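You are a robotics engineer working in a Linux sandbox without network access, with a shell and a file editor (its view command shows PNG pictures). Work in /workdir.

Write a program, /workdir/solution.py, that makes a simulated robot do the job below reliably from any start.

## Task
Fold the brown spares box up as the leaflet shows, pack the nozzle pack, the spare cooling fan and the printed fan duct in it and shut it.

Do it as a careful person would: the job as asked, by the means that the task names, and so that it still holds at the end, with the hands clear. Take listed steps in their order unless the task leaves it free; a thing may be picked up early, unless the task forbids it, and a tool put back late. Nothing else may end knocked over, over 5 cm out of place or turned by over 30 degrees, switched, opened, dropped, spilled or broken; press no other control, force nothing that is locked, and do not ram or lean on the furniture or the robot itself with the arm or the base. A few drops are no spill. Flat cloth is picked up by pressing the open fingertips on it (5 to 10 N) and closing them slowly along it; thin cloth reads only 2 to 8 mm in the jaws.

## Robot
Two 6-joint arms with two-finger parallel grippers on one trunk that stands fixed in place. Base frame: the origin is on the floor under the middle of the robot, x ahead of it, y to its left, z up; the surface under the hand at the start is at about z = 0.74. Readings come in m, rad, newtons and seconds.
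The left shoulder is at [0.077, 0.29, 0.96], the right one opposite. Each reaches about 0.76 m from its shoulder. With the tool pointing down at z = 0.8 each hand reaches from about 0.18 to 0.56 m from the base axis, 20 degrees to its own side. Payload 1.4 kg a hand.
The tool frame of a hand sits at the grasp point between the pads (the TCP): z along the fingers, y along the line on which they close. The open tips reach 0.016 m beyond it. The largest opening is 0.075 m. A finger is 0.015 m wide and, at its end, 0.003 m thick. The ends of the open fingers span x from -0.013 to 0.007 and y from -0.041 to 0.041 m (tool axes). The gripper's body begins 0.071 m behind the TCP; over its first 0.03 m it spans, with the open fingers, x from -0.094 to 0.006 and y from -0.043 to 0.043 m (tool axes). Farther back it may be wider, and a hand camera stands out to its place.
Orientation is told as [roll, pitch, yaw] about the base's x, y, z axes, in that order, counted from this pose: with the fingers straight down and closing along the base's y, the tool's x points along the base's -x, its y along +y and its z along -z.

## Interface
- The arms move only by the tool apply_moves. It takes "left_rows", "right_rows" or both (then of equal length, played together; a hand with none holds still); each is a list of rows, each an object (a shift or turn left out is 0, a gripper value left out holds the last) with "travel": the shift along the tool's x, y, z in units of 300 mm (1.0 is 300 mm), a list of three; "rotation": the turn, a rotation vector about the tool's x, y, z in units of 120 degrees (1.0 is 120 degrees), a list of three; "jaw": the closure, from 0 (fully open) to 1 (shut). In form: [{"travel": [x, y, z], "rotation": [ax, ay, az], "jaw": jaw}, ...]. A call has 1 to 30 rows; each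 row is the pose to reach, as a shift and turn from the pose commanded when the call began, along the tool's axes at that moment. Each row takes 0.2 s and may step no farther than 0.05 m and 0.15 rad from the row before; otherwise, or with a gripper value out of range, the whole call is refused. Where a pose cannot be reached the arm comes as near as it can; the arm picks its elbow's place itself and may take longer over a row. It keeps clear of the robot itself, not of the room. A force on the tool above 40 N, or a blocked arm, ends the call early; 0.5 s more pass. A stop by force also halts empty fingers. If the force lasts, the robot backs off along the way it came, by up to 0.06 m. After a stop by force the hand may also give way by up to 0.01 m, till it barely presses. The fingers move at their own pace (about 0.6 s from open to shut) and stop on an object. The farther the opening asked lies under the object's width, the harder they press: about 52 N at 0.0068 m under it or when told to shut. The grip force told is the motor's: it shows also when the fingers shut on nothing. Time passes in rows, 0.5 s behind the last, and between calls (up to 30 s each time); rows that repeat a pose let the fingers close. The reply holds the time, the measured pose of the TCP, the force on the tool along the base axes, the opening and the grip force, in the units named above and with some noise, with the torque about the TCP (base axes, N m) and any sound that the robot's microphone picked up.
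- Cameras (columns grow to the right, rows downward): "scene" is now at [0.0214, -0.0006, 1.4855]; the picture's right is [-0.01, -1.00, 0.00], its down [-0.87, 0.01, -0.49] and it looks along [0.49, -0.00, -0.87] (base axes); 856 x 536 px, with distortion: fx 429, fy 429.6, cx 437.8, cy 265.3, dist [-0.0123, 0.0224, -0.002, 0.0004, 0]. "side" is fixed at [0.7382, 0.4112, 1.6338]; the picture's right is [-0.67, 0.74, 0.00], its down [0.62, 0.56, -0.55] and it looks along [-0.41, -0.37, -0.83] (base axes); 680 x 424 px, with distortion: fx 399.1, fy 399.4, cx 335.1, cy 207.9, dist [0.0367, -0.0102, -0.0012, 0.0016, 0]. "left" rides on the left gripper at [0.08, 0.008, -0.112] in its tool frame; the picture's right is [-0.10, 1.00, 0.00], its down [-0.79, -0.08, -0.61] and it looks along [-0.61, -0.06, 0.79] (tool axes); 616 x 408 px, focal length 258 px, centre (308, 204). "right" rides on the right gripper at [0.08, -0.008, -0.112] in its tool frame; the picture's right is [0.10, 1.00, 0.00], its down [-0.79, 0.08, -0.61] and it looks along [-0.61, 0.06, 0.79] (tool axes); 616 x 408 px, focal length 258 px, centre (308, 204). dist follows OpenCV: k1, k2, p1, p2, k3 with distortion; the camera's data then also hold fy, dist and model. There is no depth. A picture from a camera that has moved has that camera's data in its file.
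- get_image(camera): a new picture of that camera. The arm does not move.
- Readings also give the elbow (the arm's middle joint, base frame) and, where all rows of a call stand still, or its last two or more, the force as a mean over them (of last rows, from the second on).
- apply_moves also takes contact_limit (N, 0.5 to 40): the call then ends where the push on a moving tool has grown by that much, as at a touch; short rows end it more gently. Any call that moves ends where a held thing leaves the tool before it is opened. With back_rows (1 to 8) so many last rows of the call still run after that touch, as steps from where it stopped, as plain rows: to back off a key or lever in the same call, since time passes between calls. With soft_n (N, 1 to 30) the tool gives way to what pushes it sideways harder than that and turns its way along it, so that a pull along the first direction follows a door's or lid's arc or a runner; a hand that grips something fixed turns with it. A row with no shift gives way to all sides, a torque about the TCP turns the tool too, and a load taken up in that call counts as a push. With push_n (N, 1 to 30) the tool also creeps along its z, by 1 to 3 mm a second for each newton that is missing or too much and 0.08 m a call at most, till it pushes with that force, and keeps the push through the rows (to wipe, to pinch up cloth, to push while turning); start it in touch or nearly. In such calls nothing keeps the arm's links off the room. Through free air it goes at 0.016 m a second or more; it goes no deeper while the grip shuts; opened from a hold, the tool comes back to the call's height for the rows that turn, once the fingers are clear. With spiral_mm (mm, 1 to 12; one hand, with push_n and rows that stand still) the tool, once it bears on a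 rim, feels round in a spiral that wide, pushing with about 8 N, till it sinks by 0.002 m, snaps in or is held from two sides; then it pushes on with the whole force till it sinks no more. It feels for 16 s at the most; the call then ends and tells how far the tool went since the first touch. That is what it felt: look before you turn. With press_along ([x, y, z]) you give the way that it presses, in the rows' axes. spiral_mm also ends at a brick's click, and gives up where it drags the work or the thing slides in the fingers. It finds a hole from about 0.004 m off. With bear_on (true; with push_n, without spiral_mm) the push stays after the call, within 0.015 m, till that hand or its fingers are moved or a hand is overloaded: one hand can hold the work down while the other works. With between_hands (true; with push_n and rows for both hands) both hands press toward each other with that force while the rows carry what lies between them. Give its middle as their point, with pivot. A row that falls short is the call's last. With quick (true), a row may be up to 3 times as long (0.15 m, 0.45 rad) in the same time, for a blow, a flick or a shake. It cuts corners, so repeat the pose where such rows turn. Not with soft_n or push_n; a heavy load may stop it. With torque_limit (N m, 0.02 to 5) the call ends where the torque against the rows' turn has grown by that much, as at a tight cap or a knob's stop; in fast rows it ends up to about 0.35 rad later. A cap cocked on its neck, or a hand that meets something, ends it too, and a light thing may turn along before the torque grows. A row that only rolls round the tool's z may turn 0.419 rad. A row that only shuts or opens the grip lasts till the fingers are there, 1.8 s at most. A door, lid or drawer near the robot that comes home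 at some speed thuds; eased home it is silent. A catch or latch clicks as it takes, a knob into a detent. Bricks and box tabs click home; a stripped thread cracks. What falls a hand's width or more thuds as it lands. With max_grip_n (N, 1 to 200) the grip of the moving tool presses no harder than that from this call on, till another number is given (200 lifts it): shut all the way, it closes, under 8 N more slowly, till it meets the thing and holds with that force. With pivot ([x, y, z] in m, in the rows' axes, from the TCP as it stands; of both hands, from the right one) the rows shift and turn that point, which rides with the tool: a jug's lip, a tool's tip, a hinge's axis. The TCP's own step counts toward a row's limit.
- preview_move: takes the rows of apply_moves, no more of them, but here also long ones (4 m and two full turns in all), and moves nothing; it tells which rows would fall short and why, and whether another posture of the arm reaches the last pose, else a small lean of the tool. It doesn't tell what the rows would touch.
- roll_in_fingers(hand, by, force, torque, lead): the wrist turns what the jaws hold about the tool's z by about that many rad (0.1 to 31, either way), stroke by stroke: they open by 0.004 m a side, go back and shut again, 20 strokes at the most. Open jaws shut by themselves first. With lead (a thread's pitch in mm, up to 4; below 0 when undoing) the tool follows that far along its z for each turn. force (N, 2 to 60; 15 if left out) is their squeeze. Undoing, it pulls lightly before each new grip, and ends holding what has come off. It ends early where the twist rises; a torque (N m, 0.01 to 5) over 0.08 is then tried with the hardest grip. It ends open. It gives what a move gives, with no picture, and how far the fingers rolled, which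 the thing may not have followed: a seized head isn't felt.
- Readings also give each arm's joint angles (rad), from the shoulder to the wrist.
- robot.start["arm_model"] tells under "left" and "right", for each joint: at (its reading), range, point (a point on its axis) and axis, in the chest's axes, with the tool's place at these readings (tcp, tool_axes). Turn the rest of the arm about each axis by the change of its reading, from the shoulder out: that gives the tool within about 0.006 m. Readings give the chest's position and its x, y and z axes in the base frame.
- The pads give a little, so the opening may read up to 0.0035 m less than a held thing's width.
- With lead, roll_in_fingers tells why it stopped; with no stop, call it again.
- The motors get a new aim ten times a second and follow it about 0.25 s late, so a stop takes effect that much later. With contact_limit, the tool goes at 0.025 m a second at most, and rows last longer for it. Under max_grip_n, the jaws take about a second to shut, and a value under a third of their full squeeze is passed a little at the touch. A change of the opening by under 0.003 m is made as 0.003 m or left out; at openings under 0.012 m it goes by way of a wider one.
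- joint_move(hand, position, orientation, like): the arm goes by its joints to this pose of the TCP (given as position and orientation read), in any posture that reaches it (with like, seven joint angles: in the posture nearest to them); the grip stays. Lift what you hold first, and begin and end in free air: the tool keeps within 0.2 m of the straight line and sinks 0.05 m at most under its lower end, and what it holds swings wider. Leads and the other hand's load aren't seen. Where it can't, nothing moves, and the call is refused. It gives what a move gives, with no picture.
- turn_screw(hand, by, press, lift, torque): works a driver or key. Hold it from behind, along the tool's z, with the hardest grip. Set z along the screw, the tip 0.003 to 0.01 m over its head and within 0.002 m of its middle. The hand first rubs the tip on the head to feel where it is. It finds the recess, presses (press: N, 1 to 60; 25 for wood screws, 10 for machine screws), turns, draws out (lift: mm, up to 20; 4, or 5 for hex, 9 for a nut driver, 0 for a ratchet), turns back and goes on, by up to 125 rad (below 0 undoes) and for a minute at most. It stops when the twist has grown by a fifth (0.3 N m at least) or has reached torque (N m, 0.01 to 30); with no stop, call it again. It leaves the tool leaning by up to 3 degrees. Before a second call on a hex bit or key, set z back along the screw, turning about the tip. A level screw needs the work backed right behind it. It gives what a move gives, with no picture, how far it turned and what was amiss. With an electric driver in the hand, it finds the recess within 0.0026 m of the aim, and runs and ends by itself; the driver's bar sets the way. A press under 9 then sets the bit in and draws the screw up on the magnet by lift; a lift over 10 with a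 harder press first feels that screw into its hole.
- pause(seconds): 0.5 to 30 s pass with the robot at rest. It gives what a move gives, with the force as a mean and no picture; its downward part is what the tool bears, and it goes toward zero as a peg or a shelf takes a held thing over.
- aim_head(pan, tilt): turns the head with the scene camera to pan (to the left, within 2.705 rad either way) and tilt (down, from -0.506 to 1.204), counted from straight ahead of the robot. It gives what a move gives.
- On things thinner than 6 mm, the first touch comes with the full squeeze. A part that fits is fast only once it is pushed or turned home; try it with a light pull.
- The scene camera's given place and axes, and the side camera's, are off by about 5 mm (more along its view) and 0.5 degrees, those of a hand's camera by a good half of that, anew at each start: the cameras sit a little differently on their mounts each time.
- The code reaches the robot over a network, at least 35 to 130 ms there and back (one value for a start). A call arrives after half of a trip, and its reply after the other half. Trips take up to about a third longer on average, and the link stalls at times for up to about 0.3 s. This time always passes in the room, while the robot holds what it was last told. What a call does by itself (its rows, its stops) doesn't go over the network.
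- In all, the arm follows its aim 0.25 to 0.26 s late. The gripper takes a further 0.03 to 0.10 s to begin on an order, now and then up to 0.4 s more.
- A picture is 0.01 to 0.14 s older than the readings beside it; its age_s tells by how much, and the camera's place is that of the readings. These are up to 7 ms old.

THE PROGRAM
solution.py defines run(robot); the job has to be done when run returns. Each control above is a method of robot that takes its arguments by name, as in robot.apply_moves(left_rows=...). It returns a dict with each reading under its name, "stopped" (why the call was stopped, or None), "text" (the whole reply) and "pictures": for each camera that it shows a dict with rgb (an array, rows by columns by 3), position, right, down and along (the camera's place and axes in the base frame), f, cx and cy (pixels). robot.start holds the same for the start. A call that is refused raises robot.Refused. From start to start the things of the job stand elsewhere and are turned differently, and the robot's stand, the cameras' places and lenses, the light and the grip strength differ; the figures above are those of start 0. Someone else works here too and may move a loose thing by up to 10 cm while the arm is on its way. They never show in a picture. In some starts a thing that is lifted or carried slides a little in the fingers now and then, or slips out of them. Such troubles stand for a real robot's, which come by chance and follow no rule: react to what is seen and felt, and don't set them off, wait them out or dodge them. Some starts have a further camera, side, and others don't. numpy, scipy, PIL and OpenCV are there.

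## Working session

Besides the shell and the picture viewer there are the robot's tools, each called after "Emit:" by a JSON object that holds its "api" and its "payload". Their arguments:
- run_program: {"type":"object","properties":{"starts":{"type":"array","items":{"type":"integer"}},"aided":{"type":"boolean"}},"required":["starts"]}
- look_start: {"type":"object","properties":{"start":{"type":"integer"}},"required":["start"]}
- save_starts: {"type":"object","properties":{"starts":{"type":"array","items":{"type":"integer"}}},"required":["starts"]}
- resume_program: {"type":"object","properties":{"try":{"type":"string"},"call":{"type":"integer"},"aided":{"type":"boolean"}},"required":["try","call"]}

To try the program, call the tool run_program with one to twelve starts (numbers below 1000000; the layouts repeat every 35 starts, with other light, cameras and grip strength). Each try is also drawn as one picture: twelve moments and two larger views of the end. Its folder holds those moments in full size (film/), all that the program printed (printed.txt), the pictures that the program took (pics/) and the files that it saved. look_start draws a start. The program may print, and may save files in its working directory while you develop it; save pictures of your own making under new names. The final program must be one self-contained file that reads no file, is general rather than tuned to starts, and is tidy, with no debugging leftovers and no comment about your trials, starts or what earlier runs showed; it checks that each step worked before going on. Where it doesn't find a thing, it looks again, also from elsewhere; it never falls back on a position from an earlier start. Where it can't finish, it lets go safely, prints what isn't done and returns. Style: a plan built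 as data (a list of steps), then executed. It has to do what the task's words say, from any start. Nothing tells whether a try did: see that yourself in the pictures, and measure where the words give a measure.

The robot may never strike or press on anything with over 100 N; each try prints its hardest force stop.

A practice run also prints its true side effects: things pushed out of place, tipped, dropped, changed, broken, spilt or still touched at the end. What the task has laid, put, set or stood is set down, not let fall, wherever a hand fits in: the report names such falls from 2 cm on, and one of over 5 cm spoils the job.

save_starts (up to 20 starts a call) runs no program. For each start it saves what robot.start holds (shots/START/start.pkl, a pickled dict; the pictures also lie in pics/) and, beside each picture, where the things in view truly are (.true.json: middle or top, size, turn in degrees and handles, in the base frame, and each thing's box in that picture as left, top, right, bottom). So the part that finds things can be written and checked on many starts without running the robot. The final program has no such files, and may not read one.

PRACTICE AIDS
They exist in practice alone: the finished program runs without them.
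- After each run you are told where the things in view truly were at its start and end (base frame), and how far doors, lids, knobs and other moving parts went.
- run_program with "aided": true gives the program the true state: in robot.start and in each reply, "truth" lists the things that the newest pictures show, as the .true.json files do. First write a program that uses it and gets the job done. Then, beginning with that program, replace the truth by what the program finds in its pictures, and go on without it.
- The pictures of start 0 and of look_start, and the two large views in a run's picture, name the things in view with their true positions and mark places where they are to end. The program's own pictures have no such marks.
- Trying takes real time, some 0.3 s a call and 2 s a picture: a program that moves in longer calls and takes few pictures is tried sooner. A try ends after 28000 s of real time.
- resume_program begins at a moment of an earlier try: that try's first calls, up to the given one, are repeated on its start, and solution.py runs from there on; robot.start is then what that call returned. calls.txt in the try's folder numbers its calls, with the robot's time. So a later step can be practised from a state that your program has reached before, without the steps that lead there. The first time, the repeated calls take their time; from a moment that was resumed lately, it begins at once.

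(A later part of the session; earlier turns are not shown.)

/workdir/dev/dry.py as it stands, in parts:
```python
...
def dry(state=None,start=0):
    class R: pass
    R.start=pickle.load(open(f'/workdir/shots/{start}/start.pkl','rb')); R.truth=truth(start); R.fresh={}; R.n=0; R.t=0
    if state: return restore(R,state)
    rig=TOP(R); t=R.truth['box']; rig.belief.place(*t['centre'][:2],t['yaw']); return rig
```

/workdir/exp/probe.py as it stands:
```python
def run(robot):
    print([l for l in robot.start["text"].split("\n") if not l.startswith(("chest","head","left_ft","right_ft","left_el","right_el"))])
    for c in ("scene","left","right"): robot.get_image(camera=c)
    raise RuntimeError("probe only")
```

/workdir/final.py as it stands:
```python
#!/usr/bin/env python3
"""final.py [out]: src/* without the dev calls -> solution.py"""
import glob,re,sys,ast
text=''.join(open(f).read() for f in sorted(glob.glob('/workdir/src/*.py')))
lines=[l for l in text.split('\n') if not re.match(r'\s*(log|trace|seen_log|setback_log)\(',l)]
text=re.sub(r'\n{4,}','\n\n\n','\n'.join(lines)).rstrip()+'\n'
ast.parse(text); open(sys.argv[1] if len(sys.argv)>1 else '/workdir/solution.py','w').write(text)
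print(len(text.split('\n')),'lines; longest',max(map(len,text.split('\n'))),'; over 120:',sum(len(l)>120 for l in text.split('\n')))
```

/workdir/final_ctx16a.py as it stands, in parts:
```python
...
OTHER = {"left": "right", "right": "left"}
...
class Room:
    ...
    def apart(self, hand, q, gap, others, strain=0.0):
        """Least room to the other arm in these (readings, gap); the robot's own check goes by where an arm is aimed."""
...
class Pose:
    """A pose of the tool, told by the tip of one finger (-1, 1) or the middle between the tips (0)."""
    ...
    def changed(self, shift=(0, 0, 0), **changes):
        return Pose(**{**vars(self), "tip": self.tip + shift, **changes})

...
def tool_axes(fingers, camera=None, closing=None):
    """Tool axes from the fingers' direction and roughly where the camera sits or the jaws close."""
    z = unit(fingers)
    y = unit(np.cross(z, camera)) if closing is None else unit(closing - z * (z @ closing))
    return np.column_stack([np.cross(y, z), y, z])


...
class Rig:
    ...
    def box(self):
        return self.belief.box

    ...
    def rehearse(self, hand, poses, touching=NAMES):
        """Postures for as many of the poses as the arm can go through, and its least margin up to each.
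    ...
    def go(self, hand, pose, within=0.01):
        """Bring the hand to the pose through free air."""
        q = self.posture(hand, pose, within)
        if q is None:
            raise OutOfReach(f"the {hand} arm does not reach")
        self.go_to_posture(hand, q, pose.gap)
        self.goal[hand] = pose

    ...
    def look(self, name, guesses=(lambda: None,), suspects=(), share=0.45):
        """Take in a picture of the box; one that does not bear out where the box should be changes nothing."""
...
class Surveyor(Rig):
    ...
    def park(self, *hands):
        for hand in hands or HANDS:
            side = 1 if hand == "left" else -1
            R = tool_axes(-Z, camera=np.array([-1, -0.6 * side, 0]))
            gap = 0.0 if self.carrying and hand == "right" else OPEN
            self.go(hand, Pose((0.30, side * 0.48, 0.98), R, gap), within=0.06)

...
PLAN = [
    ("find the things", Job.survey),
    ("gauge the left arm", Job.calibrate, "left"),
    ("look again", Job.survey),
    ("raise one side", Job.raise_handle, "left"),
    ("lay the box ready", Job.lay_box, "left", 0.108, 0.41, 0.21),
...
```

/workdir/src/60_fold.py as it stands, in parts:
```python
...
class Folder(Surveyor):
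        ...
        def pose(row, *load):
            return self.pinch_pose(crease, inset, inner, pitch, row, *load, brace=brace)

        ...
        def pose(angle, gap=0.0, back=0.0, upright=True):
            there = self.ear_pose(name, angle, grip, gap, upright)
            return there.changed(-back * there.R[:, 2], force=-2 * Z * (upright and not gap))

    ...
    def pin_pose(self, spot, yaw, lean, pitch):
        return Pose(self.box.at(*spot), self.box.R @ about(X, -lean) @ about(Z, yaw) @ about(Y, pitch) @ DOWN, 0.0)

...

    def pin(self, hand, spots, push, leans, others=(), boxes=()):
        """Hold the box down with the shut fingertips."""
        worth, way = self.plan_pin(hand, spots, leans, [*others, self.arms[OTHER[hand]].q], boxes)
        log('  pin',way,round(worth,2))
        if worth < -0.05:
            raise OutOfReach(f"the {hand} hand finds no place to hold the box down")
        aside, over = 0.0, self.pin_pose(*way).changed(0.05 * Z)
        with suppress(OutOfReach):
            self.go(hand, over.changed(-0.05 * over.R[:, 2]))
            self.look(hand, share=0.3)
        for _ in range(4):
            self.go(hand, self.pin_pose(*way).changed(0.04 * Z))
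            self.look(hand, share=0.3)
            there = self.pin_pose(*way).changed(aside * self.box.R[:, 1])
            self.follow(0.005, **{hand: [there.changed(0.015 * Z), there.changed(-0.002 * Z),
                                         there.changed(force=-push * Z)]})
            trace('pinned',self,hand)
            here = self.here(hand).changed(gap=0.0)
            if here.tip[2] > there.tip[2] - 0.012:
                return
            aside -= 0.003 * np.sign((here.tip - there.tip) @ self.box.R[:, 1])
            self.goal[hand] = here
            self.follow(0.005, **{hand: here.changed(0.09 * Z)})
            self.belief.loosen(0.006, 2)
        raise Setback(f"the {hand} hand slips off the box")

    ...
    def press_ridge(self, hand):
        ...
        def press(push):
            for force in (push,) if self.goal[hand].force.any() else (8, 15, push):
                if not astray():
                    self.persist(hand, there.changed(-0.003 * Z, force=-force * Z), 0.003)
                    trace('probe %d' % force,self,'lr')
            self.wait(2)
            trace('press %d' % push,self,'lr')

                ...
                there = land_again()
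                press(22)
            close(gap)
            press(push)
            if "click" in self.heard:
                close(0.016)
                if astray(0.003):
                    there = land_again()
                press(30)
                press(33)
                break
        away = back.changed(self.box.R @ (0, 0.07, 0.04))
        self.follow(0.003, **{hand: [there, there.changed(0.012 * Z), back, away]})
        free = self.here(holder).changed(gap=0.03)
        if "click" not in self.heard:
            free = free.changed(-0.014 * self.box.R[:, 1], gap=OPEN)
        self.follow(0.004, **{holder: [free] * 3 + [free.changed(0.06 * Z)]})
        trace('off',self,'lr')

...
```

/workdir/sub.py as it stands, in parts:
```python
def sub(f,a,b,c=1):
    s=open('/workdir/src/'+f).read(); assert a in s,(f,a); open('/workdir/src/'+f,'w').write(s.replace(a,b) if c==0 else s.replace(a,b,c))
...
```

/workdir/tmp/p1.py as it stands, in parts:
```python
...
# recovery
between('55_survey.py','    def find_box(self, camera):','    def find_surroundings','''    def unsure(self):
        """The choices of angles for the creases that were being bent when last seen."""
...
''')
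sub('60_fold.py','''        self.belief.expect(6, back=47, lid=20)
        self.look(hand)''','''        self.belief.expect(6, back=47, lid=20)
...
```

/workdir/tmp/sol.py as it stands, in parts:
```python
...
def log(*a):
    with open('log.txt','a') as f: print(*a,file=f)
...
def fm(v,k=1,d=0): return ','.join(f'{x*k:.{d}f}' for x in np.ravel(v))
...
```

Emit:
{"api": "resume_program", "payload": {"try": "104_start206", "call": 155, "aided": true}}

```text
start 206: the program crashed; ended at 490 s after 3 calls; force stops 0; side effects: none; picture: runs/106_start206/film.png
truly, at the start (base frame, m): brown spares box middle [0.395, 0.177, 0.741], turned 17.0 degrees; nozzle pack middle [0.395, -0.153, 0.758], turned 105.0 degrees; brown spares box inside top [0.395, 0.179, 0.743], turned 17.0 degrees; spare cooling fan middle [0.559, -0.11, 0.759], turned 105.0 degrees; printed fan duct middle [0.477, -0.132, 0.759], turned 105.0 degrees; brown spares box left side middle [0.289, 0.145, 0.741], turned to 0.0 degrees (shut 90.0, open 0.0); brown spares box left back ear middle [0.262, 0.234, 0.741], turned to 0.0 degrees (shut 90.0, open 0.0); brown spares box left front ear middle [0.317, 0.054, 0.741], turned to -0.0 degrees (shut 90.0, open 0.0); brown spares box back wall middle [0.368, 0.267, 0.741], turned to -0.0 degrees (shut 90.0, open 0.0); brown spares box front wall middle [0.422, 0.088, 0.741], turned to -0.0 degrees (shut 90.0, open 0.0); brown spares box wall top middle [0.431, 0.061, 0.741], turned to -0.0 degrees (shut 90.0, open 0.0); brown spares box inner wall middle [0.439, 0.035, 0.741], turned to -0.0 degrees (shut 90.0, open 0.0); brown spares box left lid wing middle [0.245, 0.325, 0.741], turned to 0.0 degrees (shut 90.0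, open 0.0); brown spares box lid middle [0.342, 0.352, 0.741], turned to 0.0 degrees (shut 90.0, open 0.0); brown spares box right side middle [0.501, 0.21, 0.741], turned to -0.0 degrees (shut 90.0, open 0.0); brown spares box right back ear middle [0.474, 0.299, 0.741], turned to 0.0 degrees (shut 90.0, open 0.0)
truly, at the end (base frame, m): brown spares box middle [0.405, 0.212, 0.742], turned 0.0 degrees; nozzle pack middle [0.395, -0.153, 0.758], turned 105.0 degrees; brown spares box inside top [0.405, 0.213, 0.743], turned 0.0 degrees; spare cooling fan middle [0.559, -0.11, 0.759], turned 105.0 degrees; printed fan duct middle [0.477, -0.132, 0.759], turned 105.0 degrees; brown spares box right front ear middle [0.496, 0.117, 0.766], turned to -5.6 degrees (shut 90.0, open 0.0); brown spares box inner wall middle [0.405, 0.072, 0.761], turned to 52.1 degrees (shut 90.0, open 0.0); brown spares box wall top middle [0.405, 0.09, 0.742], turned to 0.7 degrees (shut 90.0, open 0.0); brown spares box front wall middle [0.405, 0.118, 0.742], turned to 0.1 degrees (shut 90.0, open 0.0); brown spares box right side middle [0.493, 0.212, 0.766], turned to 85.9 degrees (shut 90.0, open 0.0); brown spares box left front ear middle [0.346, 0.147, 0.768], turned to 91.8 degrees (shut 90.0, open 0.0); brown spares box right back ear middle [0.495, 0.305, 0.766], turned to -5.6 degrees (shut 90.0, open 0.0); brown spares box left side middle [0.317, 0.211, 0.766], turned to 86.8 degrees (shut 90.0, open 0.0); brown spares box back wall middle [0.404, 0.306, 0.742], turned to -0.1 degrees (shut 90.0, open 0.0); spares order board middle [0.482, -0.131, 0.744], turned 105.0 degrees; box leaflet middle [0.72, 0.235, 0.873], turned -81.0 degrees
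truly, parts that move: brown spares box left side turns from 90 (shut) to 0 (open) degrees: 0 at the start, 0 to 145.9 on the way, 86.8 at the end; brown spares box left back ear turns from 90 (shut) to 0 (open) degrees: 0 at the start, -27.3 to 0.4 on the way, -12 at the end; brown spares box left front ear turns from 90 (shut) to 0 (open) degrees: -0 at the start, -27.3 to 154.3 on the way, 91.8 at the end; brown spares box back wall turns from 90 (shut) to 0 (open) degrees: -0 at the start, -0.6 to -0 on the way, -0.1 at the end; brown spares box front wall turns from 90 (shut) to 0 (open) degrees: -0 at the start, -0.1 to 0.4 on the way, 0.1 at the end; brown spares box wall top turns from 90 (shut) to 0 (open) degrees: -0 at the start, -0.1 to 9.6 on the way, 0.7 at the end; brown spares box inner wall turns from 90 (shut) to 0 (open) degrees: -0 at the start, -0 to 92.4 on the way, 52.1 at the end; brown spares box left lid wing turns from 90 (shut) to 0 (open) degrees: 0 at the start, 0 to 0.1 on the way, 0.1 at the end
['t: 489.4', 'left_position: [0.4928, 0.0968, 0.8225]', 'left_orientation: [0.016, -0.038, 1.574]', 'left_contact_force: [-0.2, 0.6, 0.4]', 'left_finger_gap: 0.0278', 'left_grip_force: 0.1', 'left_joint angles: [0.363, 0.881, 0.0, 1.183, 1.105, 1.6, 1.937]', 'right_position: [0.3298, 0.0769, 0.9374]', 'right_orientation: [-0.431, -0.236, 2.264]', 'right_contact_force: [-0.2, -1.0, -1.1]', 'right_finger_gap: 0.0', 'right_grip_force: 38.6', 'right_joint angles: [1.012, 0.374, 0.0, 1.618, 0.665, 1.501, -1.182]', 'right hand out of reach, approached as far as the arm can: row 8 (row 8: the arm would meet the other arm; short by 0.017 m and 0.052 rad)', "right joints allow a turn about the tool's z of: [0.0, -0.873]"]
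Traceback (most recent call last):
  File "solution.py", line 4, in run
    raise RuntimeError("probe only")
RuntimeError: probe only
```

Emit:
{"api": "resume_program", "payload": {"try": "104_start209", "call": 281, "aided": true}}

```text
start 209: the program crashed; ended at 847 s after 3 calls; force stops 1, the hardest at 72 N; side effects: spares box right side is still touched; picture: runs/107_start209/film.png
truly, at the start (base frame, m): brown spares box middle [0.385, 0.283, 0.741], turned -163.0 degrees; nozzle pack middle [0.536, -0.095, 0.758], turned -86.0 degrees; brown spares box inside top [0.386, 0.281, 0.743], turned -163.0 degrees; spare cooling fan middle [0.367, -0.106, 0.759], turned -86.0 degrees; printed fan duct middle [0.452, -0.101, 0.759], turned -86.0 degrees; brown spares box right side middle [0.279, 0.25, 0.741], turned to 0.0 degrees (shut 90.0, open 0.0); brown spares box right back ear middle [0.307, 0.161, 0.741], turned to 0.0 degrees (shut 90.0, open 0.0); brown spares box back wall middle [0.413, 0.193, 0.741], turned to -0.0 degrees (shut 90.0, open 0.0); brown spares box right front ear middle [0.251, 0.341, 0.741], turned to -0.0 degrees (shut 90.0, open 0.0); brown spares box right lid wing middle [0.344, 0.076, 0.741], turned to 0.0 degrees (shut 90.0, open 0.0); brown spares box front wall middle [0.358, 0.372, 0.741], turned to -0.0 degrees (shut 90.0, open 0.0); brown spares box lid middle [0.439, 0.108, 0.741], turned to -0.0 degrees (shut 90.0, open 0.0); brown spares box wall top middle [0.35, 0.399, 0.741], turned to -0.0 degrees (shut 90.0, open 0.0); brown spares box left side middle [0.492, 0.315, 0.741], turned to -0.0 degrees (shut 90.0, open 0.0); brown spares box left back ear middle [0.519, 0.226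, 0.741], turned to 0.0 degrees (shut 90.0, open 0.0); brown spares box inner wall middle [0.342, 0.425, 0.741], turned to -0.0 degrees (shut 90.0, open 0.0)
truly, at the end (base frame, m): brown spares box middle [0.418, 0.142, 0.742], turned 1.0 degrees; nozzle pack middle [0.536, -0.095, 0.758], turned -86.0 degrees; brown spares box inside top [0.418, 0.144, 0.743], turned 1.0 degrees; spare cooling fan middle [0.367, -0.106, 0.759], turned -86.0 degrees; printed fan duct middle [0.452, -0.101, 0.759], turned -86.0 degrees; brown spares box left front ear middle [0.362, 0.075, 0.766], turned to 89.6 degrees (shut 90.0, open 0.0); brown spares box right front ear middle [0.477, 0.077, 0.766], turned to 89.6 degrees (shut 90.0, open 0.0); brown spares box inner wall middle [0.419, 0.08, 0.766], turned to 88.2 degrees (shut 90.0, open 0.0); brown spares box front wall middle [0.419, 0.073, 0.766], turned to 89.4 degrees (shut 90.0, open 0.0); brown spares box wall top middle [0.419, 0.076, 0.79], turned to 91.0 degrees (shut 90.0, open 0.0); brown spares box right side middle [0.505, 0.144, 0.766], turned to 89.2 degrees (shut 90.0, open 0.0); brown spares box left side middle [0.331, 0.14, 0.766], turned to 89.5 degrees (shut 90.0, open 0.0); brown spares box right back ear middle [0.476, 0.208, 0.766], turned to 91.5 degrees (shut 90.0, open 0.0); brown spares box left back ear middle [0.358, 0.206, 0.766], turned to 91.8 degrees (shut 90.0, open 0.0); brown spares box back wall middle [0.416, 0.236, 0.742], turned to 0.0 degrees (shut 90.0, open 0.0); spares order board middle [0.447, -0.101, 0.744], turned -86.0 degrees
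truly, parts that move: brown spares box right side turns from 90 (shut) to 0 (open) degrees: 0 at the start, 0 to 141.2 on the way, 89.2 at the end; brown spares box right back ear turns from 90 (shut) to 0 (open) degrees: 0 at the start, -10.7 to 154.1 on the way, 91.5 at the end; brown spares box back wall turns from 90 (shut) to 0 (open) degrees: -0 at the start, -0.7 to 0.3 on the way, 0 at the end; brown spares box right front ear turns from 90 (shut) to 0 (open) degrees: -0 at the start, -10.4 to 154.3 on the way, 89.6 at the end; brown spares box right lid wing turns from 90 (shut) to 0 (open) degrees: 0 at the start, 0 to 0.1 on the way, 0.1 at the end; brown spares box front wall turns from 90 (shut) to 0 (open) degrees: -0 at the start, -1.2 to 90.8 on the way, 89.4 at the end; brown spares box lid turns from 90 (shut) to 0 (open) degrees: -0 at the start, -0.1 to 0.4 on the way, 0 at the end; brown spares box wall top turns from 90 (shut) to 0 (open) degrees: -0 at the start, -2.5 to 93.7 on the way, 91 at the end
['t: 846.7', 'left_position: [0.4649, 0.0974, 0.7834]', 'left_orientation: [0.021, 0.306, 0.869]', 'left_contact_force: [2.5, -2.1, 1.0]', 'left_mean force: [-1.13, 0.67, 30.66]', 'left_finger_gap: 0.0', 'left_grip_force: 0.1', 'left_joint angles: [0.281, 1.108, 0.0, 1.007, 1.173, 1.3, 1.126]', 'right_position: [0.3726, 0.0894, 0.7771]', 'right_orientation: [0.101, -0.815, -0.052]', 'right_contact_force: [0.6, 0.4, -0.3]', 'right_mean force: [0.27, 0.81, -0.1]', 'right_finger_gap: 0.0163', 'right_grip_force: 0.1', 'right_joint angles: [1.04, 0.78, 0.0, 1.731, 0.075, 2.21, 0.86]', 'stops so far: 1, the hardest at 72 N', 'stopped (left hand): the force on the tool passed its limit at 72 N (the readings are from after the stop); the commanded pose is now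 the measured one']
Traceback (most recent call last):
  File "solution.py", line 4, in run
    raise RuntimeError("probe only")
RuntimeError: probe only
```

```bash
cd /workdir && cp solution.py exp/probe.py; cp final_ctx16a.py solution.py
```

```text
(no output)
```

```bash
cd /workdir; for r in runs/09[79]* runs/10[25]*; do echo "$(basename $r | sed s/_start/:/) $(awk '/^  press \(/,/== mark 18/' $r/log.txt | grep -e ' press [0-9]' -e heard | sed -E -e 's/.*heard.*/CLICK/' -e 's/.* press ([0-9]+) l:[-0-9]+,([-0-9]+),([-0-9]+) .* t[0-9]+ ?(.*)/\1(\2,\3)\4/' | tr '\n' ' ' | cut -c1-260)"; done
```

```text
097:115 22(-65,56)inner=102 top=72 26(-65,55) CLICK 26(-62,51) 30(-61,46) 33(-62,45) 
097:118 22(-64,53) 26(-65,53) 26(-65,53) CLICK 28(-65,51)inner=99 top=81 30(-63,49)inner=90 33(-63,45) 
097:122 
097:123 22(-65,56) 26(-65,55) CLICK 26(-65,54) 30(-64,50) 33(-65,50)inner=87 top=94 
097:124 22(-65,53)inner=103 top=70 CLICK 26(-65,51) 30(-64,47)inner=91 top=89 33(-64,46)inner=89 top=92 
097:126 22(-64,55)inner=98 top=73 CLICK 26(-61,51) 30(-60,47)inner=88 top=92 33(-60,47) 
097:127 22(-63,54) CLICK 26(-63,53) 30(-61,49)inner=88 top=92 33(-62,47) 
097:129 22(-61,54)inner=103 top=70 26(-61,54) CLICK 26(-63,53) 30(-62,49) 33(-62,49) 
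097:130 22(-64,53) CLICK 26(-64,52) 30(-63,47)inner=91 top=90 33(-63,47)inner=88 top=93 sideL=90 
097:131 22(-62,52)inner=105 top=70 26(-62,51) 26(-62,51) 28(-60,48) CLICK 28(-59,46) 30(-65,47) 33(-64,45) 
097:132 22(-65,55) 26(-64,55) CLICK 26(-64,54) 30(-63,50) 33(-62,47) 
097:133 22(-63,53)inner=103 top=70 CLICK 26(-62,51) 30(-61,48)inner=90 top=90 33(-61,45)inner=87 top=93 
099:122 
099:134 22(-64,53)inner=103 top=71 CLICK 26(-63,50) 30(-62,45)inner=91 top=90 33(-62,45)inner=89 top=92 sideR=90 sideL=90 
099:135 22(-64,52)inner=106 top=69 26(-63,52) 26(-64,52) 28(-62,49) CLICK 28(-62,49) 30(-61,46) 33(-61,42)inner=88 top=92 
099:136 22(-64,57) CLICK 26(-63,55) 30(-62,52) 33(-62,50)inner=86 top=94 sideR=90 
099:137 22(-64,49)inner=99 top=73 26(-63,49) CLICK 26(-63,48) 30(-62,45)inner=91 top=90 33(-60,40)inner=88 top=93 
099:138 22(-65,56) CLICK 26(-63,51) 30(-63,51)inner=89 top=92 33(-63,52) 
099:139 22(-62,52)inner=105 top=70 CLICK 26(-62,50) 30(-62,47)inner=94 top=87 33(-61,43) 
099:140 22(-64,52) CLICK 26(-62,50) 30(-60,47)inner=91 top=90 33(-60,43)inner=87 top=93 
099:141 22(-63,54)inner=102 top=71 26(-62,53) 26(-62,53) 28(-60,51) CLICK 28(-46,29) 30(-63,48)inner=90 top=91 sideL=89 33(-64,48)inner=86 top=94 sideR=90 
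099:142 22(-64,56)inner=106 top=69 26(-65,55) 26(-65,55) 28(-64,52) 28(-64,52)inner=104 top=77 CLICK 32(-63,48)inner=90 top=90 sideL=89 30(-63,51) 33(-63,47)inner=87 top=94 
099:143 22(-64,53)inner=102 top=71 26(-63,53) CLICK 26(-62,53) 30(-61,48)inner=91 top=90 33(-61,46)inner=88 top=92 
099:144 22(-65,55) 26(-65,53) 26(-65,53) CLICK 28(-65,52) 30(-64,51)inner=91 top=90 33(-64,47)inner=88 top=93 sideR=90 
102:122 22(-62,54) CLICK 26(-61,49) 30(-60,45)inner=91 top=90 33(-60,45)inner=87 top=94 sideR=90 
105:205 22(-63,51)inner=104 top=70 26(-63,51) 26(-48,29) 22(-62,52) 28(-62,51)inner=108 top=72 28(-62,51) CLICK 32(-62,44) 30(-62,48) 33(-60,43)inner=87 top=94 
105:206 CLICK 22(-62,55)top=82 26(-61,53) 30(-60,50) 33(-60,48) 
105:209 22(-63,54) 26(-63,54) CLICK 26(-62,51) 30(-62,48) 33(-61,47)inner=86 top=94 
```

```bash
cd /workdir && cat > tmp/p.py <<'EOF'
from sub import *
sub('60_fold.py','''                press(30)
                press(33)
''','''                press(30)
''')
sub('60_fold.py','''        aside, over = 0.0, self.pin_pose(*way).changed(0.05 * Z)
        with suppress(OutOfReach):
            self.go(hand, over.changed(-0.05 * over.R[:, 2]))
            self.look(hand, share=0.3)
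''','''        self.look_ahead(hand, self.pin_pose(*way).changed(0.05 * Z))
        aside = 0.0
''')
sub('60_fold.py','''    def pin(self, hand, spots''','''    def look_ahead(self, hand, pose):
        """Look at the box from a little short of the pose, if there is room for that."""
        other = self.arms[OTHER[hand]]
        for ahead in (pose.R[:, 2], self.box.R[:, 1]):
            short = pose.changed(-0.05 * ahead)
            postures = self.rehearse(hand, [short], ())[0]
            if postures and self.room.apart(hand, postures[0], short.gap, [(other.q, other.gap)]) > 0.005:
                log('  ahead',fm(ahead,1,1))
                with suppress(OutOfReach):
                    self.go(hand, short)
                    self.look(hand, share=0.3)
                return

    def pin(self, hand, spots''')
sub('55_survey.py','''            R = tool_axes(-Z, camera=np.array([-1, -0.6 * side, 0]))
''','''            outward = np.array([1, 0.6 * side, 0])
''')
sub('55_survey.py','''Pose((0.30, side * 0.48, 0.98), R, gap), within=0.06)''','''Pose((0.33, side * 0.5, 0.975), tool_axes(0.2 * outward - Z, camera=-outward), gap), 0.06)''')
EOF
PYTHONPATH=. python3 tmp/p.py; ./build.sh exp/e8.py; cat > tmp/t8.py <<'EOF'
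import os; os.environ['OMP_NUM_THREADS']=os.environ['OPENBLAS_NUM_THREADS']='1'
import sys; sys.path.insert(0,'dev')
from dry import *
from multiprocessing import Pool
np.set_printoptions(precision=2,suppress=True,linewidth=200)
def one(run):
    out=[]; sol.log=lambda *a: out.append(a[1]) if 'ahead' in a[0] else out.append('|') if 'pin' in a[0] else None
    for k in (11,12,13,14,22):
        rig=dry(f'{run}:{k-1}')
        def stop(*a): raise KeyError
        rig.grip_card=stop
        try: PLAN[k][1](rig,*PLAN[k][2:])
        except KeyError: pass
        except Setback as e: out.append(str(e))
    rig=dry(f'{run}:6'); rig.park()
    return run,' '.join(out),rig.arms['left'].q,rig.arms['right'].q
if __name__=='__main__':
    for r in Pool(4).map(one,['105_start205','105_start206','105_start209','097_start124','099_start140','099_start142','097_start129','099_start135']): print(*r)
EOF
time python3 tmp/t8.py; cp final_ctx16a.py solution.py
```

```text
105_start205 | 0.0,0.7,-0.7 the right hand slips off the box | 0.2,0.6,-0.8 the right hand slips off the box | 0.0,0.3,-0.9 the right hand slips off the box | 0.0,0.6,-0.8 the right hand slips off the box | 0.0,0.5,-0.9 the right hand slips off the box [-0.67  0.19  1.56  1.12  1.47 -0.11] [-0.66  0.18  1.57  1.15  1.57 -0.04]
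105_start206 | -0.0,0.7,-0.7 the right hand slips off the box | 0.2,0.6,-0.8 the right hand slips off the box | -0.0,0.3,-0.9 the right hand slips off the box | -0.0,0.6,-0.8 the right hand slips off the box | -0.0,0.3,-0.9 the right hand slips off the box [-0.61  0.19  1.56  1.18  1.6  -0.16] [-0.66  0.18  1.57  1.14  1.53 -0.08]
105_start209 | -0.0,0.6,-0.8 the right hand slips off the box | 0.1,0.4,-0.9 the right hand slips off the box | -0.1,0.6,-0.8 the right hand slips off the box | -0.1,0.6,-0.8 the right hand slips off the box | 0.0,0.3,-0.9 the right hand slips off the box [-0.65  0.18  1.57  1.14  1.56 -0.12] [-0.64  0.17  1.58  1.1   1.54 -0.12]
097_start124 | -0.0,0.6,-0.8 the right hand slips off the box | 0.2,0.4,-0.9 the right hand slips off the box | -0.0,0.3,-0.9 the right hand slips off the box | -0.0,0.6,-0.8 the right hand slips off the box | -0.0,0.3,-0.9 the right hand slips off the box [-0.63  0.16  1.6   1.11  1.56 -0.14] [-0.65  0.11  1.7   1.03  1.52 -0.06]
099_start140 | -0.0,0.7,-0.7 the right hand slips off the box | 0.2,0.6,-0.8 the right hand slips off the box | -0.0,0.6,-0.8 the right hand slips off the box | -0.0,0.6,-0.8 the right hand slips off the box | 0.2,0.3,-0.9 the right hand slips off the box [-0.65  0.18  1.56  1.13  1.56 -0.14] [-0.63  0.21  1.53  1.18  1.53 -0.07]
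099_start142 | 0.0,0.7,-0.7 the right hand slips off the box | 0.2,0.4,-0.9 the right hand slips off the box | -0.0,0.3,-0.9 the right hand slips off the box | -0.0,0.6,-0.8 the right hand slips off the box | 0.3,0.3,-0.9 the right hand slips off the box [-0.65  0.18  1.57  1.15  1.54 -0.13] [-0.66  0.17  1.6   1.16  1.52 -0.07]
097_start129 | 0.2,0.7,-0.7 the right hand slips off the box | 0.2,0.4,-0.9 the right hand slips off the box | 0.0,0.6,-0.8 the right hand slips off the box | 0.0,0.6,-0.8 the right hand slips off the box | 0.3,0.3,-0.9 the right hand slips off the box [-0.63  0.21  1.54  1.19  1.54 -0.08] [-0.63  0.16  1.6   1.13  1.56 -0.13]
099_start135 | -0.0,0.7,-0.7 the right hand slips off the box | 0.2,0.6,-0.8 the right hand slips off the box | -0.0,0.6,-0.8 the right hand slips off the box | -0.0,0.6,-0.8 the right hand slips off the box | 0.5,0.3,-0.8 the right hand slips off the box [-0.68  0.16  1.58  1.11  1.48 -0.12] [-0.64  0.2   1.55  1.16  1.57 -0.03]
real	2m15.556s
user	4m27.086s
sys	0m0.160s
```

```bash
cd /workdir && ./final.py && python3 tmp/unused.py; awk 'length>120' solution.py | wc -l; wc -l solution.py; diff final_ctx16a.py solution.py
```

```text
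2446 lines; longest 120 ; over 120: 0
def run 2438
undefined set()
0
2445 solution.py
1347c1347
<             R = tool_axes(-Z, camera=np.array([-1, -0.6 * side, 0]))
---
>             outward = np.array([1, 0.6 * side, 0])
1349c1349
<             self.go(hand, Pose((0.30, side * 0.48, 0.98), R, gap), within=0.06)
---
>             self.go(hand, Pose((0.33, side * 0.5, 0.975), tool_axes(0.2 * outward - Z, camera=-outward), gap), 0.06)
1796a1797,1808
>     def look_ahead(self, hand, pose):
>         """Look at the box from a little short of the pose, if there is room for that."""
>         other = self.arms[OTHER[hand]]
>         for ahead in (pose.R[:, 2], self.box.R[:, 1]):
>             short = pose.changed(-0.05 * ahead)
>             postures = self.rehearse(hand, [short], ())[0]
>             if postures and self.room.apart(hand, postures[0], short.gap, [(other.q, other.gap)]) > 0.005:
>                 with suppress(OutOfReach):
>                     self.go(hand, short)
>                     self.look(hand, share=0.3)
>                 return
> 
1802,1805c1814,1815
<         aside, over = 0.0, self.pin_pose(*way).changed(0.05 * Z)
<         with suppress(OutOfReach):
<             self.go(hand, over.changed(-0.05 * over.R[:, 2]))
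<             self.look(hand, share=0.3)
---
>         self.look_ahead(hand, self.pin_pose(*way).changed(0.05 * Z))
>         aside = 0.0
1931d1940
<                 press(33)
```

Emit:
{"api": "run_program", "payload": {"starts": [212,213,214,215,216,217,218,219,220,221,222,223]}}

```text
start 212: the program ran to its end; ended at 1673 s after 571 calls; force stops 0; side effects: none; picture: runs/108_start212/film.png
truly, at the start (base frame, m): brown spares box middle [0.508, 0.158, 0.741], turned 13.0 degrees; nozzle pack middle [0.513, -0.148, 0.758], turned 64.0 degrees; brown spares box inside top [0.507, 0.16, 0.743], turned 13.0 degrees; spare cooling fan middle [0.665, -0.223, 0.759], turned 64.0 degrees; printed fan duct middle [0.589, -0.186, 0.759], turned 64.0 degrees; brown spares box left side middle [0.399, 0.134, 0.741], turned to -0.0 degrees (shut 90.0, open 0.0); brown spares box left front ear middle [0.42, 0.041, 0.741], turned to -0.0 degrees (shut 90.0, open 0.0); brown spares box left back ear middle [0.379, 0.225, 0.741], turned to 0.0 degrees (shut 90.0, open 0.0); brown spares box left lid wing middle [0.369, 0.317, 0.741], turned to 0.0 degrees (shut 90.0, open 0.0); brown spares box front wall middle [0.528, 0.067, 0.741], turned to -0.0 degrees (shut 90.0, open 0.0); brown spares box back wall middle [0.487, 0.25, 0.741], turned to -0.0 degrees (shut 90.0, open 0.0); brown spares box wall top middle [0.534, 0.039, 0.741], turned to -0.0 degrees (shut 90.0, open 0.0); brown spares box inner wall middle [0.54, 0.013, 0.741], turned to -0.0 degrees (shut 90.0, open 0.0); brown spares box lid middle [0.468, 0.336, 0.741], turned to 0.0 degrees (shut 90.0, open 0.0); brown spares box right side middle [0.616, 0.182, 0.741],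 turned to -0.0 degrees (shut 90.0, open 0.0); brown spares box right front ear middle [0.637, 0.09, 0.741], turned to -0.0 degrees (shut 90.0, open 0.0)
truly, at the end (base frame, m): brown spares box middle [0.432, 0.144, 0.741], turned -2.0 degrees; nozzle pack middle [0.431, 0.12, 0.752], turned 178.0 degrees; brown spares box inside top [0.433, 0.145, 0.743], turned -2.0 degrees; spare cooling fan middle [0.465, 0.187, 0.753], turned 178.0 degrees; printed fan duct middle [0.403, 0.187, 0.753], turned 179.0 degrees; brown spares box left back ear middle [0.376, 0.212, 0.766], turned to 89.7 degrees (shut 90.0, open 0.0); brown spares box back wall middle [0.435, 0.214, 0.766], turned to 87.6 degrees (shut 90.0, open 0.0); brown spares box right back ear middle [0.494, 0.208, 0.766], turned to 89.6 degrees (shut 90.0, open 0.0); brown spares box left lid wing middle [0.354, 0.151, 0.769], turned to 98.9 degrees (shut 90.0, open 0.0); brown spares box left side middle [0.346, 0.147, 0.766], turned to 89.8 degrees (shut 90.0, open 0.0); brown spares box lid middle [0.433, 0.151, 0.788], turned to 94.9 degrees (shut 90.0, open 0.0)
truly, parts that move: brown spares box left side turns from 90 (shut) to 0 (open) degrees: -0 at the start, -0 to 148.3 on the way, 89.8 at the end; brown spares box left front ear turns from 90 (shut) to 0 (open) degrees: -0 at the start, -27.8 to 154.4 on the way, 89.6 at the end; brown spares box left back ear turns from 90 (shut) to 0 (open) degrees: 0 at the start, -28 to 154.5 on the way, 89.7 at the end; brown spares box left lid wing turns from 90 (shut) to 0 (open) degrees: 0 at the start, 0 to 166.4 on the way, 98.9 at the end; brown spares box front wall turns from 90 (shut) to 0 (open) degrees: -0 at the start, -0.1 to 91 on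 the way, 89.4 at the end; brown spares box back wall turns from 90 (shut) to 0 (open) degrees: -0 at the start, -1.3 to 90.6 on the way, 87.6 at the end; brown spares box wall top turns from 90 (shut) to 0 (open) degrees: -0 at the start, -0.1 to 90.1 on the way, 88.1 at the end; brown spares box inner wall turns from 90 (shut) to 0 (open) degrees: -0 at the start, -0 to 155 on the way, 91.1 at the end
fold an ear in: the right hand finds no place to hold the box down
stand the back wall up: the right arm does not reach
The box is folded, packed and shut.

start 213: the program ran to its end; ended at 1548 s after 541 calls; force stops 0; side effects: none; picture: runs/108_start213/film.png
truly, at the start (base frame, m): brown spares box middle [0.449, 0.172, 0.741], turned 13.0 degrees; nozzle pack middle [0.397, -0.201, 0.758], turned 97.0 degrees; brown spares box inside top [0.448, 0.173, 0.743], turned 13.0 degrees; spare cooling fan middle [0.566, -0.18, 0.759], turned 97.0 degrees; printed fan duct middle [0.482, -0.191, 0.759], turned 97.0 degrees; brown spares box left side middle [0.34, 0.147, 0.741], turned to -0.0 degrees (shut 90.0, open 0.0); brown spares box left front ear middle [0.361, 0.055, 0.741], turned to -0.0 degrees (shut 90.0, open 0.0); brown spares box left back ear middle [0.32, 0.238, 0.741], turned to 0.0 degrees (shut 90.0, open 0.0); brown spares box front wall middle [0.469, 0.08, 0.741], turned to -0.0 degrees (shut 90.0, open 0.0); brown spares box wall top middle [0.475, 0.053, 0.741], turned to -0.0 degrees (shut 90.0, open 0.0); brown spares box inner wall middle [0.481, 0.026, 0.741], turned to -0.0 degrees (shut 90.0, open 0.0); brown spares box back wall middle [0.428, 0.263, 0.741], turned to -0.0 degrees (shut 90.0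, open 0.0); brown spares box left lid wing middle [0.31, 0.33, 0.741], turned to 0.0 degrees (shut 90.0, open 0.0); brown spares box lid middle [0.409, 0.349, 0.741], turned to 0.0 degrees (shut 90.0, open 0.0); brown spares box right side middle [0.557, 0.196, 0.741], turned to -0.0 degrees (shut 90.0, open 0.0); brown spares box right front ear middle [0.578, 0.103, 0.741], turned to -0.0 degrees (shut 90.0, open 0.0)
truly, at the end (base frame, m): brown spares box middle [0.402, 0.133, 0.741], turned 0.0 degrees; nozzle pack middle [0.404, 0.106, 0.752], turned -180.0 degrees; brown spares box inside top [0.402, 0.135, 0.743], turned 0.0 degrees; spare cooling fan middle [0.434, 0.168, 0.753], turned 179.0 degrees; printed fan duct middle [0.372, 0.169, 0.753], turned 180.0 degrees; brown spares box left back ear middle [0.344, 0.2, 0.766], turned to 89.4 degrees (shut 90.0, open 0.0); brown spares box back wall middle [0.403, 0.204, 0.766], turned to 87.7 degrees (shut 90.0, open 0.0); brown spares box right back ear middle [0.462, 0.199, 0.766], turned to 89.4 degrees (shut 90.0, open 0.0); brown spares box lid middle [0.402, 0.14, 0.787], turned to 95.3 degrees (shut 90.0, open 0.0); spares order board middle [0.487, -0.189, 0.744], turned 97.0 degrees; brown spares box left lid wing middle [0.323, 0.139, 0.769], turned to 98.9 degrees (shut 90.0, open 0.0); brown spares box left side middle [0.315, 0.134, 0.766], turned to 89.8 degrees (shut 90.0, open 0.0)
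truly, parts that move: brown spares box left side turns from 90 (shut) to 0 (open) degrees: -0 at the start, -0 to 144.8 on the way, 89.8 at the end; brown spares box left front ear turns from 90 (shut) to 0 (open) degrees: -0 at the start, -19.4 to 153.8 on the way, 89.6 at the end; brown spares box left back ear turns from 90 (shut) to 0 (open) degrees: 0 at the start, -19.8 to 154.5 on the way, 89.4 at the end; brown spares box front wall turns from 90 (shut) to 0 (open) degrees: -0 at the start, -0.1 to 90.9 on the way, 89.4 at the end; brown spares box wall top turns from 90 (shut) to 0 (open) degrees: -0 at the start, -0 to 93.5 on the way, 91.7 at the end; brown spares box inner wall turns from 90 (shut) to 0 (open) degrees: -0 at the start, -0 to 154.8 on the way, 87.5 at the end; brown spares box back wall turns from 90 (shut) to 0 (open) degrees: -0 at the start, -1.6 to 90.6 on the way, 87.7 at the end; brown spares box left lid wing turns from 90 (shut) to 0 (open) degrees: 0 at the start, 0 to 166.6 on the way, 98.9 at the end
raise the near side: the box is not as it was thought to be
The box is folded, packed and shut.

start 214: the program ran to its end; ended at 1428 s after 488 calls; force stops 1, the hardest at 40 N; side effects: none; picture: runs/108_start214/film.png
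truly, at the start (base frame, m): brown spares box middle [0.504, 0.226, 0.741], turned 3.0 degrees; nozzle pack middle [0.531, -0.103, 0.758], turned -39.0 degrees; brown spares box inside top [0.504, 0.228, 0.743], turned 3.0 degrees; spare cooling fan middle [0.424, -0.236, 0.759], turned -39.0 degrees; printed fan duct middle [0.478, -0.169, 0.759], turned -39.0 degrees; brown spares box left side middle [0.393, 0.22, 0.741], turned to -0.0 degrees (shut 90.0, open 0.0); brown spares box left front ear middle [0.399, 0.125, 0.741], turned to -0.0 degrees (shut 90.0, open 0.0); spares order board middle [0.474, -0.173, 0.744], turned -39.0 degrees; brown spares box left back ear middle [0.388, 0.313, 0.741], turned to 0.0 degrees (shut 90.0, open 0.0); brown spares box front wall middle [0.51, 0.133, 0.741], turned to -0.0 degrees (shut 90.0, open 0.0); brown spares box wall top middle [0.511, 0.105, 0.741], turned to -0.0 degrees (shut 90.0, open 0.0); brown spares box inner wall middle [0.513, 0.078, 0.741], turned to -0.0 degrees (shut 90.0, open 0.0); brown spares box left lid wing middle [0.393, 0.406, 0.741], turned to 0.0 degrees (shut 90.0, open 0.0); brown spares box back wall middle [0.499, 0.32, 0.741], turned to -0.0 degrees (shut 90.0, open 0.0); brown spares box lid middle [0.494, 0.408, 0.741], turned to 0.0 degrees (shut 90.0, open 0.0); brown spares box right side middle [0.615, 0.233, 0.741], turned to -0.0 degrees (shut 90.0, open 0.0)
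truly, at the end (base frame, m): brown spares box middle [0.408, 0.145, 0.741], turned 3.0 degrees; nozzle pack middle [0.403, 0.117, 0.752], turned 4.0 degrees; brown spares box inside top [0.408, 0.147, 0.743], turned 3.0 degrees; spare cooling fan middle [0.441, 0.173, 0.753], turned 2.0 degrees; printed fan duct middle [0.376, 0.182, 0.753], turned 92.0 degrees; brown spares box left back ear middle [0.346, 0.208, 0.766], turned to 89.4 degrees (shut 90.0, open 0.0); brown spares box back wall middle [0.404, 0.215, 0.766], turned to 87.6 degrees (shut 90.0, open 0.0); brown spares box right back ear middle [0.464, 0.214, 0.766], turned to 89.4 degrees (shut 90.0, open 0.0); brown spares box lid middle [0.408, 0.152, 0.787], turned to 95.3 degrees (shut 90.0, open 0.0); brown spares box left lid wing middle [0.328, 0.146, 0.769], turned to 97.0 degrees (shut 90.0, open 0.0); brown spares box left side middle [0.321, 0.141, 0.766], turned to 89.8 degrees (shut 90.0, open 0.0); spares order board middle [0.476, -0.173, 0.744], turned -39.0 degrees; brown spares box right lid wing middle [0.486, 0.154, 0.769], turned to 100.6 degrees (shut 90.0, open 0.0); brown spares box right side middle [0.494, 0.149, 0.766], turned to 89.8 degrees (shut 90.0, open 0.0)
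truly, parts that move: brown spares box left side turns from 90 (shut) to 0 (open) degrees: -0 at the start, -0 to 146.2 on the way, 89.8 at the end; brown spares box left front ear turns from 90 (shut) to 0 (open) degrees: -0 at the start, -22.8 to 153.8 on the way, 89.6 at the end; brown spares box left back ear turns from 90 (shut) to 0 (open) degrees: 0 at the start, -23.2 to 155.1 on the way, 89.4 at the end; brown spares box front wall turns from 90 (shut) to 0 (open) degrees: -0 at the start, -0.3 to 90.7 on the way, 89.4 at the end; brown spares box wall top turns from 90 (shut) to 0 (open) degrees: -0 at the start, -0.6 to 89.8 on the way, 88.1 at the end; brown spares box inner wall turns from 90 (shut) to 0 (open) degrees: -0 at the start, -0 to 154.8 on the way, 91.1 at the end; brown spares box left lid wing turns from 90 (shut) to 0 (open) degrees: 0 at the start, 0 to 163.7 on the way, 97 at the end; brown spares box back wall turns from 90 (shut) to 0 (open) degrees: -0 at the start, -1.7 to 90.6 on the way, 87.6 at the end
The box is folded, packed and shut.

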